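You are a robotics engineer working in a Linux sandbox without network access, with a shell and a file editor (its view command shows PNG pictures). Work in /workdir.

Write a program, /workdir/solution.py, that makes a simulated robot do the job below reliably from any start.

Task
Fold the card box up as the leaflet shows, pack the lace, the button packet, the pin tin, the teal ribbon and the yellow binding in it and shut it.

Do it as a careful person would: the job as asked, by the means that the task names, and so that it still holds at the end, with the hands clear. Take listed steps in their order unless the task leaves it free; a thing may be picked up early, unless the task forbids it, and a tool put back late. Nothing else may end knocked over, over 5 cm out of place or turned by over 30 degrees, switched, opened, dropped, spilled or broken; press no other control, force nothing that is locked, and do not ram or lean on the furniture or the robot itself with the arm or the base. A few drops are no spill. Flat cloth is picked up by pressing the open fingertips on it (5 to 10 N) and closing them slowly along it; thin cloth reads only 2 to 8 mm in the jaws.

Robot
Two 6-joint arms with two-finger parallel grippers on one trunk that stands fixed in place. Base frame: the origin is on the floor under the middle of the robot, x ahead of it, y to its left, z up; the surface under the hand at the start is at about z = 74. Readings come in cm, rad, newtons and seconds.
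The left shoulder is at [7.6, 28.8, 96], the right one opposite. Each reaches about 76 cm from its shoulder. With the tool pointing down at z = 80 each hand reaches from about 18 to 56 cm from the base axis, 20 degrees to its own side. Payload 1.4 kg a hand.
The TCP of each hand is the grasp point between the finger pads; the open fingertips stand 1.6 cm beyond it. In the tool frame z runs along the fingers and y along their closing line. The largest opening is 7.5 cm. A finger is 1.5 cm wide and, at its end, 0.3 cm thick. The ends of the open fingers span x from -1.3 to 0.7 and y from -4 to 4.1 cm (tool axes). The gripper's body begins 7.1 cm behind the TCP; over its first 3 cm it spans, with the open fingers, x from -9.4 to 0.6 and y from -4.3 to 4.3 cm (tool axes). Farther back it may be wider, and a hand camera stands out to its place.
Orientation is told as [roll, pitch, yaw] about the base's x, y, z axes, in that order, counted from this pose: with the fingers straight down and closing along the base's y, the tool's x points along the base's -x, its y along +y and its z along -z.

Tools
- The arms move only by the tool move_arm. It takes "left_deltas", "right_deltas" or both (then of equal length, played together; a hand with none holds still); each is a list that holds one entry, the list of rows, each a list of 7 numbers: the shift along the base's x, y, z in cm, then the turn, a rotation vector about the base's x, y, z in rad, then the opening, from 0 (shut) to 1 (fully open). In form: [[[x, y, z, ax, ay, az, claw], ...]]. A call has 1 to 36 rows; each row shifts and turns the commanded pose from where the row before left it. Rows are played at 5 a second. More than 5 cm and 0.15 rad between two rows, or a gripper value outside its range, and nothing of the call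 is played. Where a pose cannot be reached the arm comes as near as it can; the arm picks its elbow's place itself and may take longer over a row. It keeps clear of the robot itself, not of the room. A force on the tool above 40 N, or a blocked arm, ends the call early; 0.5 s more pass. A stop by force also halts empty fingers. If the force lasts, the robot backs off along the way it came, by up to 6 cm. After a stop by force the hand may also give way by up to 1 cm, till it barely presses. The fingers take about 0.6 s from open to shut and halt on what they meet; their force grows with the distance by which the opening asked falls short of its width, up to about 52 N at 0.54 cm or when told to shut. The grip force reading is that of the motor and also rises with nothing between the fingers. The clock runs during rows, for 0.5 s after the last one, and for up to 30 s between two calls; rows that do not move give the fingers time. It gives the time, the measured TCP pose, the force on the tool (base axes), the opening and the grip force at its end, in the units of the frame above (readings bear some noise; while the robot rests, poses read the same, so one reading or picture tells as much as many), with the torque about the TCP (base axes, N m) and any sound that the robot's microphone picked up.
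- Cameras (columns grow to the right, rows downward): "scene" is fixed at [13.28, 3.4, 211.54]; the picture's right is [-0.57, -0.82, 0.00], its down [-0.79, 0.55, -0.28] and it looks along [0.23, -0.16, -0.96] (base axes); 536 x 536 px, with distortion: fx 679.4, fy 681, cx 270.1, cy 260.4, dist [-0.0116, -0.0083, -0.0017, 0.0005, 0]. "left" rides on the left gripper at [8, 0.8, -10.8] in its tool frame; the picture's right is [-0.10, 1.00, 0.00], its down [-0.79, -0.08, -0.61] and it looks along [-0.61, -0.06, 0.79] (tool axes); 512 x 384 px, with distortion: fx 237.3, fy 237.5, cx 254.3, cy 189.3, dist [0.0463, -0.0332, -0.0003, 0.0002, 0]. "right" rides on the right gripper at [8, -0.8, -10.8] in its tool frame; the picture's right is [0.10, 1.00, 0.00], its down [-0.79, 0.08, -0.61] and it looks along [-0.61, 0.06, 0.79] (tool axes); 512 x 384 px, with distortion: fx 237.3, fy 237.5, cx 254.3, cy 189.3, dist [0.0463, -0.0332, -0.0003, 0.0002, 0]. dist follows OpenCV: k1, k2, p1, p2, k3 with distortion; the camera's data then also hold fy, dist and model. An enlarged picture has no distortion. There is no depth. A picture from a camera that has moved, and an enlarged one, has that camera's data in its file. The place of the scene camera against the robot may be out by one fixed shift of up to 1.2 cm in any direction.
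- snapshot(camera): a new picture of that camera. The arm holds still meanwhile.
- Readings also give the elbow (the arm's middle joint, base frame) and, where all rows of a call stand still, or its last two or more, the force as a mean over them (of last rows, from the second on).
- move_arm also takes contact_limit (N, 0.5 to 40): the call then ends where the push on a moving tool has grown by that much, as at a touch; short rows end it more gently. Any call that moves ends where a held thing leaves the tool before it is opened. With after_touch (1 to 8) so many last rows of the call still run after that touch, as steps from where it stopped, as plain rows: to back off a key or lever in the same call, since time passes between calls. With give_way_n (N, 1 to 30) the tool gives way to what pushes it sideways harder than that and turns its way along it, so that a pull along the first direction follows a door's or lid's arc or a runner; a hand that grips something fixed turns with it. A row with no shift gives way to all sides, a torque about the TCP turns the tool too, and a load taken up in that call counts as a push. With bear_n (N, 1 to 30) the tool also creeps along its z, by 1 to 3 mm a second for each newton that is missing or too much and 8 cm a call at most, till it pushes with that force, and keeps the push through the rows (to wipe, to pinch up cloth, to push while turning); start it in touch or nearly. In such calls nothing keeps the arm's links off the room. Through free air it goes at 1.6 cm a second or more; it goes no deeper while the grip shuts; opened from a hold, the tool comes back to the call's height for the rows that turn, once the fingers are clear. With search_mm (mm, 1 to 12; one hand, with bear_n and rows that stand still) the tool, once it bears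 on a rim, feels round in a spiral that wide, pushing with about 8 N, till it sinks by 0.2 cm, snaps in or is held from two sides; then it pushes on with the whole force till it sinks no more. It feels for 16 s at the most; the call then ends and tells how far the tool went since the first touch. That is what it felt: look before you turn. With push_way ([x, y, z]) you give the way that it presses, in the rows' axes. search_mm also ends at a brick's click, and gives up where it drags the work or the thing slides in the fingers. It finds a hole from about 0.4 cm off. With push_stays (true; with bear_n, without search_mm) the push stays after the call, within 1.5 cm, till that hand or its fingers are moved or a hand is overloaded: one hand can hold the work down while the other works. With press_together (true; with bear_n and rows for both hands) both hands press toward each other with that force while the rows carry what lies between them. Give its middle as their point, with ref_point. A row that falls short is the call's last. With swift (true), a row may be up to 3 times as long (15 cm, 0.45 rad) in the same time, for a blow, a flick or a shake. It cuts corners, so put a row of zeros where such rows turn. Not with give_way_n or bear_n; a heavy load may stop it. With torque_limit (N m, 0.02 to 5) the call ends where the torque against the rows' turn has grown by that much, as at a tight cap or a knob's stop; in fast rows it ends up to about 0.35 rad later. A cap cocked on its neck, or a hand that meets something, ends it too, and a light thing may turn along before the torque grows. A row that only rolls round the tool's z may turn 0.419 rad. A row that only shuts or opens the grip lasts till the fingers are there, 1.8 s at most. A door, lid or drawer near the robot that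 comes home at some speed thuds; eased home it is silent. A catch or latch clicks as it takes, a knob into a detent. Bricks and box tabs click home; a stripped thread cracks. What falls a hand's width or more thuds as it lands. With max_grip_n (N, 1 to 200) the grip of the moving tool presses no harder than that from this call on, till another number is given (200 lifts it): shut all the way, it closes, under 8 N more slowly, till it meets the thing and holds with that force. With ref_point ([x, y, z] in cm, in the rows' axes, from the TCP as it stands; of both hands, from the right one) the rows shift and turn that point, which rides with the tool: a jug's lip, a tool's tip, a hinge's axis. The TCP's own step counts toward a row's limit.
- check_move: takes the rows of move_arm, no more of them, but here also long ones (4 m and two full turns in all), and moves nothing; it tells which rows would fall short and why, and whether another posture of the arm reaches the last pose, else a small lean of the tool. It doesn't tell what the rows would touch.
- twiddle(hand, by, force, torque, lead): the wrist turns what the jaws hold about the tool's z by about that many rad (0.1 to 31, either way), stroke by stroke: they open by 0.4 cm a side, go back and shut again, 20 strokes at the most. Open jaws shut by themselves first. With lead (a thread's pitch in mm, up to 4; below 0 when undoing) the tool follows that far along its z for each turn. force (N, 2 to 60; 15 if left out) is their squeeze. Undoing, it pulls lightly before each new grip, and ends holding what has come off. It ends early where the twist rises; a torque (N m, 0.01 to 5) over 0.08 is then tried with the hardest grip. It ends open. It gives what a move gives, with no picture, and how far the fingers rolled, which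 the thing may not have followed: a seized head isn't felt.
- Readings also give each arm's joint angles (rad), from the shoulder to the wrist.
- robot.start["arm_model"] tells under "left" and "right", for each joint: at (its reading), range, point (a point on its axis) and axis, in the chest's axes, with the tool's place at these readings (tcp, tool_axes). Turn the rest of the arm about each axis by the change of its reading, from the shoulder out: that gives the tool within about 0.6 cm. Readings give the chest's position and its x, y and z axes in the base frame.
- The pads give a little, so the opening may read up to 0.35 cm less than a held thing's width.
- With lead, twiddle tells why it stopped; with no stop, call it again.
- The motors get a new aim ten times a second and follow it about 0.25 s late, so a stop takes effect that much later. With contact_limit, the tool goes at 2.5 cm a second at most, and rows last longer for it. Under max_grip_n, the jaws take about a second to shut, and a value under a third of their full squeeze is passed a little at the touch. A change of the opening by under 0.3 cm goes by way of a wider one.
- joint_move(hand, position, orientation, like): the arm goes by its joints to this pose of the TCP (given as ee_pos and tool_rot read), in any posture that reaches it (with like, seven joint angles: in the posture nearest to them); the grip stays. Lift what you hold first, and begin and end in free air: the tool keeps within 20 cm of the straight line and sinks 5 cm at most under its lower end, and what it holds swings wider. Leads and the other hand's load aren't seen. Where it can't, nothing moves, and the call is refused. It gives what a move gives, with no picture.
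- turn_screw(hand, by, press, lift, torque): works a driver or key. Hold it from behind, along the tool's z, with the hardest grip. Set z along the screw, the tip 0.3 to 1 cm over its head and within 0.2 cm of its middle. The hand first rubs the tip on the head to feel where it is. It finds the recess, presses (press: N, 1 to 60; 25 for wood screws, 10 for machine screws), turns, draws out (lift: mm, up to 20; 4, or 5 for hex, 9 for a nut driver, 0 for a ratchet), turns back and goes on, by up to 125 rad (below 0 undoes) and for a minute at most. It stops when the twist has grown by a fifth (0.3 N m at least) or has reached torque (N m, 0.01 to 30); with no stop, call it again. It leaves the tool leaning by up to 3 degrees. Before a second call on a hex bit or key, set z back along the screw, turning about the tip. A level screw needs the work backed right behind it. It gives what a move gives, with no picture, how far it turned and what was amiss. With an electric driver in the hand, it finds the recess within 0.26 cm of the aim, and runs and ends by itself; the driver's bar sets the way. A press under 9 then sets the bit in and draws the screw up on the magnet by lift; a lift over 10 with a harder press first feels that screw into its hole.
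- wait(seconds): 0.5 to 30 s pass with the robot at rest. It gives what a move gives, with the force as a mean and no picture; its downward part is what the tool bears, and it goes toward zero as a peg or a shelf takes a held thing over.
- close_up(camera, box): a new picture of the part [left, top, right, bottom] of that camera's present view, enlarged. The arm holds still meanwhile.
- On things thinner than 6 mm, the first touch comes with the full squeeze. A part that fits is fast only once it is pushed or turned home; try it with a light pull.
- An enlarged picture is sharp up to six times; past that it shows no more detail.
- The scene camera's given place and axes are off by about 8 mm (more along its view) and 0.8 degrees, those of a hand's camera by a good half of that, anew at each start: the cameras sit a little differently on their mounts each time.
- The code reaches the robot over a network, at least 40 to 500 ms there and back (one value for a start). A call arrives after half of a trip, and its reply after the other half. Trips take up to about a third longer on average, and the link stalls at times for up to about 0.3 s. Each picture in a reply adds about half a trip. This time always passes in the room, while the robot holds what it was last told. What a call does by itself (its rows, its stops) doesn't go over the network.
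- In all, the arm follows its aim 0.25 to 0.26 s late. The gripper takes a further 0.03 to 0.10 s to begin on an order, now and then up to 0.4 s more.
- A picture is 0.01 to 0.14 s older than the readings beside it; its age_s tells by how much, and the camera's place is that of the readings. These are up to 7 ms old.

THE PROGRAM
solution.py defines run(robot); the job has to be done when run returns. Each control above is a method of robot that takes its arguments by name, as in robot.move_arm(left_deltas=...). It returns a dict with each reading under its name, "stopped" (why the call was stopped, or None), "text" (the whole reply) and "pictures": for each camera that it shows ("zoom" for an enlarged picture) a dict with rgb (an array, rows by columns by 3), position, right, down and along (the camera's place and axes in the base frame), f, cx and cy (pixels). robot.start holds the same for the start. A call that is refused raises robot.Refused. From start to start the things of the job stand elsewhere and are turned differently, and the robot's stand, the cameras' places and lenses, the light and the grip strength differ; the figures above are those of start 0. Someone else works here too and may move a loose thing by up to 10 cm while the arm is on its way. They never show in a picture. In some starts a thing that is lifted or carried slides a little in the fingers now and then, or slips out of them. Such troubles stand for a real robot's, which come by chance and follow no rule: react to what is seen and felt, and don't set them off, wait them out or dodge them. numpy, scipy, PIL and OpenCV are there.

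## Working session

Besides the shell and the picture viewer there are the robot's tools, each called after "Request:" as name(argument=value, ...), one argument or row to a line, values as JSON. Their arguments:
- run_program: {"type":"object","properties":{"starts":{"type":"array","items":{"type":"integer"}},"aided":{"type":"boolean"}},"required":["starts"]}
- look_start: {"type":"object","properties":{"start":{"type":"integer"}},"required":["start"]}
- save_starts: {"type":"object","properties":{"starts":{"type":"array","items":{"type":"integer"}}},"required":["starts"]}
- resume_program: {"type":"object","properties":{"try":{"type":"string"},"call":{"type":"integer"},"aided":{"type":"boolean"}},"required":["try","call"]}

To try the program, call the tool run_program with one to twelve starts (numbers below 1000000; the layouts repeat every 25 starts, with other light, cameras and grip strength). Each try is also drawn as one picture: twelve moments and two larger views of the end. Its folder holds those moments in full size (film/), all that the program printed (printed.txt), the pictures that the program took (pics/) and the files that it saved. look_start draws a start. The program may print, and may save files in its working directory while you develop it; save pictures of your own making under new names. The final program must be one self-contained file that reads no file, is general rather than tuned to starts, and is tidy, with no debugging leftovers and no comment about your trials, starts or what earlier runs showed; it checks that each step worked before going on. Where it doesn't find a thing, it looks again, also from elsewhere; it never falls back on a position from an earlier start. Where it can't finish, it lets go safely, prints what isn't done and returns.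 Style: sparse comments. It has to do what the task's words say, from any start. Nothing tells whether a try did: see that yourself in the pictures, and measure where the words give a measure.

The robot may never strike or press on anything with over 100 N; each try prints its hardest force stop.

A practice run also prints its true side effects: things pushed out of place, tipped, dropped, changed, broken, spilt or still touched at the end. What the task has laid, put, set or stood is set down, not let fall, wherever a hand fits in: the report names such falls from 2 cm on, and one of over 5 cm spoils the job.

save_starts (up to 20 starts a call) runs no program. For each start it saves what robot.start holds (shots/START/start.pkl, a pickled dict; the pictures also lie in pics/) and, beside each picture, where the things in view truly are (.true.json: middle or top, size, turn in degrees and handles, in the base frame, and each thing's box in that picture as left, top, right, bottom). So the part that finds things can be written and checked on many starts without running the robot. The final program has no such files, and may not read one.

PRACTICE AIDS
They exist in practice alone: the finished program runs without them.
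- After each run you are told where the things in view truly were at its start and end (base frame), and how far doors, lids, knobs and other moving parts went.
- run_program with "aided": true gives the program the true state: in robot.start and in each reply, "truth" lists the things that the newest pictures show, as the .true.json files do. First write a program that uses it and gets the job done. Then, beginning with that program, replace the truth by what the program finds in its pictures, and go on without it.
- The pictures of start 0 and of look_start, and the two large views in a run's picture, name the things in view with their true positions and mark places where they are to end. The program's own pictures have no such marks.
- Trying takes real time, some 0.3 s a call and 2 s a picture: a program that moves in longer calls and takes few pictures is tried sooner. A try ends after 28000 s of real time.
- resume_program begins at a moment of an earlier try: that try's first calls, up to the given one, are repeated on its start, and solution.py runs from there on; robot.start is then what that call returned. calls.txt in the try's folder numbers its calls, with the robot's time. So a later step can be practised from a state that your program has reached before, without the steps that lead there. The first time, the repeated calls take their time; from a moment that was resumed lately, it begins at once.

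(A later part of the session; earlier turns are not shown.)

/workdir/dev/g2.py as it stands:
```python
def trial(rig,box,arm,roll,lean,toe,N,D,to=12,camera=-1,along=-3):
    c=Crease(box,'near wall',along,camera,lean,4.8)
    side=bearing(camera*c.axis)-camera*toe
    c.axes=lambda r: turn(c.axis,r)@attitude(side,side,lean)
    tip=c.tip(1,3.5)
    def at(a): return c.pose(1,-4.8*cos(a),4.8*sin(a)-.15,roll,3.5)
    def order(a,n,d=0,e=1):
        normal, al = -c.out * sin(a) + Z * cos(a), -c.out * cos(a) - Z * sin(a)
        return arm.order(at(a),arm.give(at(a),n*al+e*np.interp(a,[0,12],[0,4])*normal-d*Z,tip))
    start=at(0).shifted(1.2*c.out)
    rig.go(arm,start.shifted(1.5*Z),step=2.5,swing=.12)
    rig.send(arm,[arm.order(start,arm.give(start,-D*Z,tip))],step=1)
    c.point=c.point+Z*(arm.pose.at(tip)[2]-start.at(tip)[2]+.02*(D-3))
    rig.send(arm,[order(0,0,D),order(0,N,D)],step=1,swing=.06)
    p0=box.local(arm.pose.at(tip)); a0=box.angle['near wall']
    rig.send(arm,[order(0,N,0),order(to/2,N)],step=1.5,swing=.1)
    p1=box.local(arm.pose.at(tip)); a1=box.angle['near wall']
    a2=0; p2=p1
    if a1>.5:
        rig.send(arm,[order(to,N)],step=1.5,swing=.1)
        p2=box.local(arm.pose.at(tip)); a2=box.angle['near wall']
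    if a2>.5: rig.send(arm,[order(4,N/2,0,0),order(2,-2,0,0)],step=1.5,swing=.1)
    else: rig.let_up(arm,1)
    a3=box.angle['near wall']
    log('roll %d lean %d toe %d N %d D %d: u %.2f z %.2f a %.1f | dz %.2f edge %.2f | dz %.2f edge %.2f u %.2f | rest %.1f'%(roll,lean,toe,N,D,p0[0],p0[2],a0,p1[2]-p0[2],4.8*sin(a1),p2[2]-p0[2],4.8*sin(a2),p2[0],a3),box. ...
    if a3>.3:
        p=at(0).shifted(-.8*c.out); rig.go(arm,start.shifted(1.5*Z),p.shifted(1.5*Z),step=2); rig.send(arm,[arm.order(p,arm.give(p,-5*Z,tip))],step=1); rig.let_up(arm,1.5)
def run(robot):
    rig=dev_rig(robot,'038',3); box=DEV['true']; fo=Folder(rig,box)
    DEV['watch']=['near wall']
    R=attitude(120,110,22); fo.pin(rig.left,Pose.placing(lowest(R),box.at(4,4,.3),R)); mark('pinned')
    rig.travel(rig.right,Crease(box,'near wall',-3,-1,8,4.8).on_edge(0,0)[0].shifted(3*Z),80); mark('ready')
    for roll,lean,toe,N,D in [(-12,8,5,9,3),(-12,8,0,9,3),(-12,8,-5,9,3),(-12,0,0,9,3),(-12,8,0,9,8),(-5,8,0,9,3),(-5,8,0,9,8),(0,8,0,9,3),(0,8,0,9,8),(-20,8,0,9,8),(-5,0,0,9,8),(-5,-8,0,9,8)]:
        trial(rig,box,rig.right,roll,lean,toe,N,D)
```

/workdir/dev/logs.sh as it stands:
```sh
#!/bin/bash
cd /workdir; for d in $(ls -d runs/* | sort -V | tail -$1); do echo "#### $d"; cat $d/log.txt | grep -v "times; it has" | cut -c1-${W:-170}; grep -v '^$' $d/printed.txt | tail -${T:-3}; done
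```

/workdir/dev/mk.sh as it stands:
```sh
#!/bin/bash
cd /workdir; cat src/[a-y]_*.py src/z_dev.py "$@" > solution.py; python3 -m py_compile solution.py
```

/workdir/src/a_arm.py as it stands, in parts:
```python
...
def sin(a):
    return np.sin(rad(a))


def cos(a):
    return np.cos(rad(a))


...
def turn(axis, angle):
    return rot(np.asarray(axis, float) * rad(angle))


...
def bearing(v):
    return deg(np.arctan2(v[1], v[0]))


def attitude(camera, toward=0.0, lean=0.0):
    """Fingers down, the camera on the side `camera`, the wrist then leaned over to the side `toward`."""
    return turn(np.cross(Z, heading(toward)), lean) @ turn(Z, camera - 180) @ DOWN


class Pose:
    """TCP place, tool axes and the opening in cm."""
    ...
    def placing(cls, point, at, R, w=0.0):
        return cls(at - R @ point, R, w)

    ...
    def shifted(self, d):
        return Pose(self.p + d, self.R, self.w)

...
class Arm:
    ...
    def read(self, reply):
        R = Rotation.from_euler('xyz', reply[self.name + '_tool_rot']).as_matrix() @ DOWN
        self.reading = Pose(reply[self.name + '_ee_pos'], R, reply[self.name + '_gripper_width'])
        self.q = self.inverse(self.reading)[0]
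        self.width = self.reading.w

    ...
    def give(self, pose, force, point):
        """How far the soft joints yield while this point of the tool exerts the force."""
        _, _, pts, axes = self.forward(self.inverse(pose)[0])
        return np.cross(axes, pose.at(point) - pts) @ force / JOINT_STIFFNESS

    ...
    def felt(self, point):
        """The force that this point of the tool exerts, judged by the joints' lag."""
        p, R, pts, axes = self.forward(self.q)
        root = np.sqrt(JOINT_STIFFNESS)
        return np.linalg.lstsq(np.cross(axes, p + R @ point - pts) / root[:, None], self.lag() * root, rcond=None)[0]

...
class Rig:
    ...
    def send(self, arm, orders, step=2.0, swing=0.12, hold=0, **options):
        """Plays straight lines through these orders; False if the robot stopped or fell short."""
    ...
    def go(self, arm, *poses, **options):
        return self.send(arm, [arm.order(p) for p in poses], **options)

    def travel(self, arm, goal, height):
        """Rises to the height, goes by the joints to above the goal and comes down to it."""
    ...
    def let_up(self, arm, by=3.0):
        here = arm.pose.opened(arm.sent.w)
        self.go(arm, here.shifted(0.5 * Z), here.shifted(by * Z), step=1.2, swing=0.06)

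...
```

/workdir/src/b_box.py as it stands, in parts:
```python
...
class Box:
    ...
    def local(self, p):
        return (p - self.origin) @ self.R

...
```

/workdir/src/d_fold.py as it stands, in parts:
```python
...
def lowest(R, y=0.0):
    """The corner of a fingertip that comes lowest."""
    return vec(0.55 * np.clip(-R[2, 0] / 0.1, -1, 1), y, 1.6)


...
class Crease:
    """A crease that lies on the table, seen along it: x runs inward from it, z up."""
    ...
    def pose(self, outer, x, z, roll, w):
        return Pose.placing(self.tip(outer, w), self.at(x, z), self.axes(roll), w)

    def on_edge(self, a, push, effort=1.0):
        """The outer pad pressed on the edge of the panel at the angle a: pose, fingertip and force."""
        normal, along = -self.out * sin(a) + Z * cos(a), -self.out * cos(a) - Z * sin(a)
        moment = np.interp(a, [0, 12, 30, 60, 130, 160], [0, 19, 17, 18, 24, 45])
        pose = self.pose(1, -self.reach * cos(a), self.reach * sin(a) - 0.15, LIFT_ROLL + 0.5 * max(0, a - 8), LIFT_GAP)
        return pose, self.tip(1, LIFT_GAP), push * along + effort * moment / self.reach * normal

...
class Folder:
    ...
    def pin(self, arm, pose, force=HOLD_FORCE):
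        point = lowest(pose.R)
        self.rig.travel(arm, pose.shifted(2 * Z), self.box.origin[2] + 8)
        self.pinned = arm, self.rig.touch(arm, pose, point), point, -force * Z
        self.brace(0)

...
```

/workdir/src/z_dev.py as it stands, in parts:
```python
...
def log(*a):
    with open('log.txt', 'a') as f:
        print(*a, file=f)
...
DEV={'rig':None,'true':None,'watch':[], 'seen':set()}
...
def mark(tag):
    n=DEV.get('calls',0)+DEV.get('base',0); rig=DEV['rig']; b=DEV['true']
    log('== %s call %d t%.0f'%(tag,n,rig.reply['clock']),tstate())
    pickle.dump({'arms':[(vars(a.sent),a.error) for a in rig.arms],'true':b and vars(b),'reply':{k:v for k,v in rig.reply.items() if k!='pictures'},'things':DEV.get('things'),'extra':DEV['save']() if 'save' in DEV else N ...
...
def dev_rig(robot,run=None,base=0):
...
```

```bash
cd /workdir; dev/logs.sh 1
```

```text
#### runs/041_start14
== pinned call 9 t16 (40.1 -4.6 10) 
== ready call 10 t20 (40.1 -4.6 10) 
roll -12 lean 8 toe 5 N 9 D 3: u -13.73 z 0.08 a 0.0 | dz 0.33 edge 0.23 | dz 4.44 edge 0.08 u -6.85 | rest 0.9 [40.5 -4.7]
roll -12 lean 8 toe 0 N 9 D 3: u -13.79 z 0.09 a 0.0 | dz 0.24 edge 0.17 | dz 3.92 edge 0.08 u -7.26 | rest 0.0 [40.9 -4.7]
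roll -12 lean 8 toe -5 N 9 D 3: u -13.78 z 0.11 a 0.3 | dz 2.62 edge 0.04 | dz 2.62 edge 0.00 u -8.30 | rest 0.5 [41.2 -4.7]
roll -12 lean 0 toe 0 N 9 D 3: u -13.74 z 0.04 a 0.1 | dz 0.29 edge 0.19 | dz 3.67 edge 0.05 u -7.79 | rest 0.6 [41.6 -4.8]
roll -12 lean 8 toe 0 N 9 D 8: u -15.77 z -0.03 a 0.0 | dz 3.74 edge 0.00 | dz 3.74 edge 0.00 u -6.30 | rest 0.0 [41.6 -4.8]
roll -5 lean 8 toe 0 N 9 D 3: u -13.69 z 0.06 a -0.0 | dz 0.20 edge 0.15 | dz 3.35 edge 0.06 u -6.75 | rest 0.0 [41.9 -4.8]
NOTE ['stopped in row 1 (right hand): the arm was blocked (hand on something outside); the commanded pose is now the measured one']
roll -5 lean 8 toe 0 N 9 D 8: u -13.72 z 0.01 a 0.1 | dz 0.42 edge 0.33 | dz 0.76 edge 0.00 u -14.60 | rest 0.0 [42.6 -5. ]
NOTE ['right hand out of reach, approached as far as the arm can: row 1 (row 1: the arm would meet the other arm; short by 0.6 cm and 0.017 rad)']
roll 0 lean 8 toe 0 N 9 D 3: u -7.33 z 1.89 a -0.0 | dz 1.13 edge -0.00 | dz 1.13 edge 0.00 u -6.71 | rest -0.0 [44.5 -4.1]
NOTE ['right hand out of reach, approached as far as the arm can: row 11 (row 11: the arm would meet the other arm; short by 0.7 cm and 0.017 rad)']
NOTE ['right hand out of reach, approached as far as the arm can: row 1 (row 1: the arm would meet the other arm; short by 1.0 cm and 0.035 rad)']
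NOTE ['right hand out of reach, approached as far as the arm can: row 1 (row 1: the arm would meet the other arm; short by 0.4 cm and 0.0 rad)']
roll 0 lean 8 toe 0 N 9 D 8: u -7.92 z 1.19 a 0.0 | dz 0.01 edge 0.00 | dz 0.01 edge 0.00 u -7.92 | rest 0.0 [45.4 -3.5]
roll -20 lean 8 toe 0 N 9 D 8: u -16.18 z 0.06 a 0.0 | dz 5.17 edge 0.00 | dz 5.17 edge 0.00 u -5.84 | rest 0.0 [45.4 -3.5]
NOTE ['right hand out of reach, approached as far as the arm can: row 10 (row 10: the arm would meet the other arm; short by 0.6 cm and 0.017 rad)']
NOTE ['right hand out of reach, approached as far as the arm can: row 1 (row 1: the arm would meet the other arm; short by 1.4 cm and 0.052 rad)']
NOTE ['right hand out of reach, approached as far as the arm can: row 1 (row 1: the arm would meet the other arm; short by 0.4 cm and 0.0 rad)']
roll -5 lean 0 toe 0 N 9 D 8: u -13.92 z -0.01 a 0.1 | dz 0.19 edge 0.03 | dz 0.19 edge 0.00 u -13.90 | rest 0.3 [49.2 -0.3]
NOTE ['right hand out of reach, approached as far as the arm can: row 1 (row 1: the arm would meet the other arm; short by 0.8 cm and 0.087 rad)']
NOTE ['right hand out of reach, approached as far as the arm can: row 1 (row 1: the arm would meet the other arm; short by 0.8 cm and 0.07 rad)']
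NOTE ['right hand out of reach, approached as far as the arm can: row 1 (row 1: the arm would meet the other arm; short by 0.5 cm and 0.052 rad)']
NOTE ['right hand out of reach, approached as far as the arm can: row 1 (row 1: the arm would meet the other arm; short by 1.3 cm and 0.035 rad)']
NOTE ['right hand out of reach, approached as far as the arm can: row 1 (row 1: the arm would meet the other arm; short by 0.5 cm and 0.0 rad)']
roll -5 lean -8 toe 0 N 9 D 8: u -13.86 z 0.33 a 0.3 | dz -0.00 edge 0.03 | dz -0.00 edge 0.00 u -13.77 | rest 0.3 [49.1 -0.3]
```

```bash
cd /workdir; python3 - <<'E'
p='dev/g2.py'; s=open(p).read()
s=s.replace('''    rig.send(arm,[arm.order(start,arm.give(start,-D*Z,tip))],step=1)
    c.point=c.point+Z*(arm.pose.at(tip)[2]-start.at(tip)[2]+.02*(D-3))
    rig.send(arm,[order(0,0,D),order(0,N,D)],step=1,swing=.06)
''','''    rig.send(arm,[arm.order(start,arm.give(start,-4*Z,tip))],step=1)
    c.point=c.point+Z*(arm.pose.at(tip)[2]-start.at(tip)[2])
    rig.send(arm,[order(0,0,3),order(0,7,3)]+([order(0,3,3),order(0,3,D),order(0,N,D)] if D>3 else [order(0,N,3)]),step=1,swing=.06)
''')
s=s.replace("attitude(120,110,22); fo.pin(rig.left,Pose.placing(lowest(R),box.at(4,4,.3),R))","attitude(120,110,18); fo.pin(rig.left,Pose.placing(lowest(R),box.at(7.5,0,.3),R),30)")
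s=s.replace("along=-3","along=0")
a=s.index("    for roll,lean,toe,N,D in"); 
s=s[:a]+'''    for roll,lean,toe,N,D in [(-12,8,12,7,3),(-12,8,12,7,10),(-12,16,12,7,3),(-12,16,20,7,10),(-20,12,12,7,10),(-5,12,12,7,10),(-12,-10,-8,7,10),(-20,-10,-12,7,10),(-12,0,0,7,10),(0,0,0,7,10),(-5,0,8,7,10)]:
        trial(rig,box,rig.right,roll,lean,toe,N,D)
        if rig.left.felt(lowest(R))[2]>-10: break
'''
open(p,'w').write(s)
E
dev/mk.sh dev/g2.py
```

```text
(no output)
```

Request:
resume_program(
  try="038_start14",
  call=3,
  aided=true,
)

```text
start 14: the program ran to its end; ended at 46 s after 24 calls; force stops 1, the hardest at 40 N; side effects: trim box is still touched; picture: runs/042_start14/film.png
truly, at the start (base frame, cm): card box middle [40.1, -4.6, 74.1], turned 10.0 degrees; lace middle [35.9, 34.5, 74.9], turned 166.0 degrees; card box inside top [40.1, -4.4, 74.3], turned 10.0 degrees; button packet middle [62.3, 33.9, 74.9], turned -16.0 degrees; pin tin middle [60.5, -25.9, 74.9], turned -12.0 degrees; teal ribbon middle [42.0, -30.7, 74.9], turned 151.0 degrees; yellow binding middle [49.5, -43.3, 74.9], turned 73.0 degrees; card box left back ear middle [26.9, 3.7, 74.1], turned to 0.0 degrees (shut 90.0, open 0.0); card box left lid wing middle [26.0, 14.1, 74.1], turned to 0.0 degrees (shut 90.0, open 0.0); card box back wall middle [38.2, 5.8, 74.1], turned to -0.0 degrees (shut 90.0, open 0.0); card box left side middle [28.7, -6.6, 74.1], turned to 0.0 degrees (shut 90.0, open 0.0); card box lid middle [36.4, 15.7, 74.1], turned to 0.0 degrees (shut 90.0, open 0.0); card box left front ear middle [30.6, -17.2, 74.1], turned to -0.0 degrees (shut 90.0, open 0.0); card box front wall middle [42.0, -15.0, 74.1], turned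 to -0.0 degrees (shut 90.0, open 0.0); card box wall top middle [42.5, -17.7, 74.1], turned to -0.0 degrees (shut 90.0, open 0.0); card box lid flap middle [34.7, 25.2, 74.1], turned to 0.0 degrees (shut 90.0, open 0.0)
truly, at the end (base frame, cm): card box middle [41.2, -4.4, 74.1], turned 12.0 degrees; lace middle [35.9, 34.5, 74.9], turned 166.0 degrees; card box inside top [41.2, -4.2, 74.3], turned 12.0 degrees; button packet middle [62.3, 33.9, 74.9], turned -16.0 degrees; pin tin middle [60.5, -25.9, 74.9], turned -12.0 degrees; teal ribbon middle [42.0, -30.7, 74.9], turned 151.0 degrees; yellow binding middle [49.5, -43.3, 74.9], turned 73.0 degrees; card box right side middle [52.6, -2.0, 74.2], turned to 0.1 degrees (shut 90.0, open 0.0); card box left side middle [29.9, -6.7, 74.2], turned to 0.0 degrees (shut 90.0, open 0.0); card box left back ear middle [27.8, 3.6, 74.2], turned to 0.0 degrees (shut 90.0, open 0.0); card box right back ear middle [50.4, 8.3, 74.2], turned to 0.1 degrees (shut 90.0, open 0.0); card box right front ear middle [54.7, -12.6, 74.2], turned to 0.0 degrees (shut 90.0, open 0.0); card box back wall middle [39.1, 6.0, 74.1], turned to 0.0 degrees (shut 90.0, open 0.0); card box front wall middle [43.4, -14.7, 74.2], turned to 0.0 degrees (shut 90.0, open 0.0); card box left front ear middle [32.1, -17.2, 74.2], turned to 0.0 degrees (shut 90.0, open 0.0); card box wall top middle [43.9, -17.4, 74.2], turned to -0.0 degrees (shut 90.0, open 0.0)
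truly, parts that move: card box left back ear turns from 90 (shut) to 0 (open) degrees: 0 at the start, 0 to 0 on the way, 0 at the end; card box left lid wing turns from 90 (shut) to 0 (open) degrees: 0 at the start, 0 to 0 on the way, 0 at the end; card box back wall turns from 90 (shut) to 0 (open) degrees: -0 at the start, -0 to 0.1 on the way, 0 at the end; card box left side turns from 90 (shut) to 0 (open) degrees: 0 at the start, 0 to 1.9 on the way, 0 at the end; card box lid turns from 90 (shut) to 0 (open) degrees: 0 at the start, 0 to 0 on the way, 0 at the end; card box left front ear turns from 90 (shut) to 0 (open) degrees: -0 at the start, -0 to -0 on the way, 0 at the end; card box front wall turns from 90 (shut) to 0 (open) degrees: -0 at the start, -0 to -0 on the way, 0 at the end; card box wall top turns from 90 (shut) to 0 (open) degrees: -0 at the start, -0 to -0 on the way, -0 at the end
```

```bash
cd /workdir; dev/logs.sh 1
```

```text
#### runs/042_start14
== pinned call 9 t17 (40.1 -4.6 10) 
== ready call 10 t21 (40.1 -4.6 10) 
roll -12 lean 8 toe 12 N 7 D 3: u -13.90 z 0.06 a 0.0 | dz 0.19 edge 0.13 | dz 1.96 edge 0.02 u -10.82 | rest 0.2 [40.2 -4.6]
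roll -12 lean 8 toe 12 N 7 D 10: u -14.00 z -0.02 a -0.0 | dz 0.30 edge 0.16 | dz 3.06 edge 0.02 u -8.73 | rest 0.2 [40.2 -4.6]
NOTE ['stopped in row 8 (right hand): the force on the tool passed its limit at 40 N (the readings are from after the stop); the commanded pose is now the measured one']
roll -12 lean 16 toe 12 N 7 D 3: u -14.34 z 0.15 a 0.1 | dz 2.67 edge 0.00 | dz 2.67 edge 0.00 u -8.91 | rest 0.0 [41.2 -4.4]
```

```bash
cd /workdir; cat > dev/g2.py <<'E'
def trial(rig,box,arm,roll,lean,toe,N1,to1,N,to=13,camera=-1,along=0):
    c=Crease(box,'near wall',along,camera,lean,4.8)
    side=bearing(camera*c.axis)-camera*toe
    c.axes=lambda r: turn(c.axis,r)@attitude(side,side,lean)
    tip=c.tip(1,4)
    def at(a): return c.pose(1,-4.8*cos(a),4.8*sin(a)-.15,roll,4)
    def order(a,n,d=0,e=1,out=0):
        normal, al = -c.out * sin(a) + Z * cos(a), -c.out * cos(a) - Z * sin(a)
        return arm.order(at(a).shifted(out*c.out),arm.give(at(a),n*al+e*np.interp(a,[0,12],[0,4])*normal-d*Z,tip))
    start=at(0).shifted(1.2*c.out); A=lambda:box.angle['near wall']
    rig.go(arm,start.shifted(1.5*Z),step=2.5,swing=.12)
    rig.send(arm,[arm.order(start,arm.give(start,-4*Z,tip))],step=1)
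    c.point=c.point+Z*(arm.pose.at(tip)[2]-start.at(tip)[2])
    rig.send(arm,[order(0,0,3),order(0,N1,3)],step=1,swing=.06)
    c.point=c.point+(arm.pose.at(tip)-at(0).at(tip))@c.out*c.out
    rig.send(arm,[order(0,N1,0),order(to1,N1)],step=1.5,swing=.1); a1=A()
    rig.send(arm,[order(to1,3,0,.5),order(to1,-2,0,0,.3)],step=1,swing=.06); a2=A()
    rig.send(arm,[order(0,-1,4,0,.5),order(0,0,4),order(0,N,3)],step=1,swing=.06); a3=A(); p0=box.local(arm.pose.at(tip))
    out=[]
    for a in (to/2,to,to+3):
        rig.send(arm,[order(a,N)],step=1.5,swing=.1); p=box.local(arm.pose.at(tip)); out.append('dz %.2f a %.1f'%(p[2]-p0[2],A()))
        if p[0]>-12.5: break
    if p[0]<-12.5: rig.send(arm,[order(6,N/2,0,0),order(4,-2,0,0)],step=1.5,swing=.1)
    else: rig.let_up(arm,1)
    log('roll %d lean %d toe %d N1 %d to1 %d N %d: up %.1f rest %.1f again %.1f u %.2f |'%(roll,lean,toe,N1,to1,N,a1,a2,a3,p0[0]),' | '.join(out),'rest %.1f'%A(),box.origin[:2])
    if A()>.3:
        p=at(0).shifted(-.8*c.out); rig.go(arm,start.shifted(1.5*Z),p.shifted(1.5*Z),step=2); rig.send(arm,[arm.order(p,arm.give(p,-5*Z,tip))],step=1); rig.let_up(arm,1.5)
def run(robot):
    rig=dev_rig(robot,'038',3); box=DEV['true']; fo=Folder(rig,box)
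    DEV['watch']=['near wall']
    R=attitude(120,110,18); fo.pin(rig.left,Pose.placing(lowest(R),box.at(7.5,0,.3),R),26); mark('pinned')
    rig.travel(rig.right,Crease(box,'near wall',0,-1,8,4.8).on_edge(0,0)[0].shifted(3*Z),80); mark('ready')
    for t in [(-15,8,7,8,7,7),(-15,8,7,8,7,7),(-20,8,7,8,7,7),(-10,8,7,8,7,7),(-15,0,0,8,7,7),(-25,8,7,8,7,7)]:
        trial(rig,box,rig.right,*t)
        if rig.left.felt(lowest(R))[2]>-10: break
E
dev/mk.sh dev/g2.py
```

```text
(no output)
```

Request:
resume_program(
  try="038_start14",
  call=3,
  aided=true,
)

```text
start 14: the program ran to its end; ended at 113 s after 65 calls; force stops 0; side effects: trim box is still touched; picture: runs/043_start14/film.png
truly, at the start (base frame, cm): card box middle [40.1, -4.6, 74.1], turned 10.0 degrees; lace middle [35.9, 34.5, 74.9], turned 166.0 degrees; card box inside top [40.1, -4.4, 74.3], turned 10.0 degrees; button packet middle [62.3, 33.9, 74.9], turned -16.0 degrees; pin tin middle [60.5, -25.9, 74.9], turned -12.0 degrees; teal ribbon middle [42.0, -30.7, 74.9], turned 151.0 degrees; yellow binding middle [49.5, -43.3, 74.9], turned 73.0 degrees; card box left back ear middle [26.9, 3.7, 74.1], turned to 0.0 degrees (shut 90.0, open 0.0); card box left lid wing middle [26.0, 14.1, 74.1], turned to 0.0 degrees (shut 90.0, open 0.0); card box back wall middle [38.2, 5.8, 74.1], turned to -0.0 degrees (shut 90.0, open 0.0); card box left side middle [28.7, -6.6, 74.1], turned to 0.0 degrees (shut 90.0, open 0.0); card box lid middle [36.4, 15.7, 74.1], turned to 0.0 degrees (shut 90.0, open 0.0); card box left front ear middle [30.6, -17.2, 74.1], turned to -0.0 degrees (shut 90.0, open 0.0); card box front wall middle [42.0, -15.0, 74.1], turned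 to -0.0 degrees (shut 90.0, open 0.0); card box wall top middle [42.5, -17.7, 74.1], turned to -0.0 degrees (shut 90.0, open 0.0); card box lid flap middle [34.7, 25.2, 74.1], turned to 0.0 degrees (shut 90.0, open 0.0)
truly, at the end (base frame, cm): card box middle [40.5, -4.5, 74.1], turned 10.0 degrees; lace middle [35.9, 34.5, 74.9], turned 166.0 degrees; card box inside top [40.5, -4.4, 74.3], turned 10.0 degrees; button packet middle [62.3, 33.9, 74.9], turned -16.0 degrees; pin tin middle [60.5, -25.9, 74.9], turned -12.0 degrees; teal ribbon middle [42.0, -30.7, 74.9], turned 151.0 degrees; yellow binding middle [49.5, -43.3, 74.9], turned 73.0 degrees; card box right side middle [51.9, -2.5, 74.2], turned to 0.4 degrees (shut 90.0, open 0.0); card box left side middle [29.1, -6.6, 74.2], turned to -0.0 degrees (shut 90.0, open 0.0); card box left back ear middle [27.3, 3.8, 74.2], turned to 0.4 degrees (shut 90.0, open 0.0); card box right back ear middle [50.0, 7.8, 74.2], turned to 0.1 degrees (shut 90.0, open 0.0); card box right front ear middle [53.8, -13.1, 74.2], turned to 0.0 degrees (shut 90.0, open 0.0); card box back wall middle [38.6, 5.9, 74.1], turned to 0.1 degrees (shut 90.0, open 0.0); card box front wall middle [42.3, -15.0, 74.2], turned to 0.0 degrees (shut 90.0, open 0.0); card box left front ear middle [31.0, -17.1, 74.2], turned to 0.1 degrees (shut 90.0, open 0.0); card box wall top middle [42.8, -17.6, 74.2], turned to -0.0 degrees (shut 90.0, open 0.0)
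truly, parts that move: card box left back ear turns from 90 (shut) to 0 (open) degrees: 0 at the start, 0 to 0.4 on the way, 0.4 at the end; card box left lid wing turns from 90 (shut) to 0 (open) degrees: 0 at the start, 0 to 0 on the way, 0 at the end; card box back wall turns from 90 (shut) to 0 (open) degrees: -0 at the start, -0 to 0.1 on the way, 0.1 at the end; card box left side turns from 90 (shut) to 0 (open) degrees: 0 at the start, -0.1 to 8.2 on the way, -0 at the end; card box lid turns from 90 (shut) to 0 (open) degrees: 0 at the start, 0 to 0 on the way, 0 at the end; card box left front ear turns from 90 (shut) to 0 (open) degrees: -0 at the start, -0 to 0.1 on the way, 0.1 at the end; card box front wall turns from 90 (shut) to 0 (open) degrees: -0 at the start, -0 to -0 on the way, 0 at the end; card box wall top turns from 90 (shut) to 0 (open) degrees: -0 at the start, -0 to -0 on the way, -0 at the end
```

```bash
cd /workdir; dev/logs.sh 1
```

```text
#### runs/043_start14
== pinned call 9 t17 (40.1 -4.6 10) 
== ready call 10 t20 (40.1 -4.6 10) 
NOTE ['right hand out of reach, approached as far as the arm can: row 5 (row 5: the arm would meet the other arm; short by 0.7 cm and 0.017 rad)']
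roll -15 lean 8 toe 7 N1 8 to1 7 N 7: up -0.0 rest -0.0 again -0.0 u -5.18 | dz 1.47 a -0.0 rest -0.0 [40.1 -4.6]
roll -15 lean 8 toe 7 N1 8 to1 7 N 7: up -0.0 rest -0.0 again -0.0 u -5.81 | dz 1.43 a -0.0 rest -0.0 [40.1 -4.6]
roll -20 lean 8 toe 7 N1 8 to1 7 N 7: up -0.0 rest -0.0 again -0.0 u -6.12 | dz 1.32 a -0.0 rest -0.0 [40.1 -4.6]
NOTE ['right hand out of reach, approached as far as the arm can: row 1 (row 1: the arm would meet the other arm; short by 0.5 cm and 0.017 rad)']
NOTE ['right hand out of reach, approached as far as the arm can: row 1 (row 1: the arm would meet the other arm; short by 1.3 cm and 0.035 rad)']
NOTE ['right hand out of reach, approached as far as the arm can: row 1 (row 1: the arm would meet the other arm; short by 1.3 cm and 0.052 rad)']
roll -10 lean 8 toe 7 N1 8 to1 7 N 7: up 4.6 rest 0.8 again 0.1 u -13.84 | dz 0.42 a 4.2 | dz 0.76 a 8.1 | dz 0.74 a 8.2 rest 8.2 [40.2 -4.6]
NOTE ['right hand out of reach, approached as far as the arm can: row 2 (row 2: the arm would meet the other arm; short by 0.8 cm and 0.0 rad)']
roll -15 lean 0 toe 0 N1 8 to1 7 N 7: up 0.8 rest 1.4 again 0.2 u -13.93 | dz 0.22 a 1.4 | dz 0.78 a 0.5 | dz 2.34 a 0.5 rest 0.5 [40.3 -4.6]
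NOTE ["right hand out of reach, approached as far as the arm can: row 3 (row 3: the arm would meet the robot's body; short by 0.9 cm and 0.017 rad)"]
roll -25 lean 8 toe 7 N1 8 to1 7 N 7: up -0.0 rest -0.0 again -0.1 u -13.84 | dz 2.12 a -0.0 rest -0.0 [40.5 -4.5]
```

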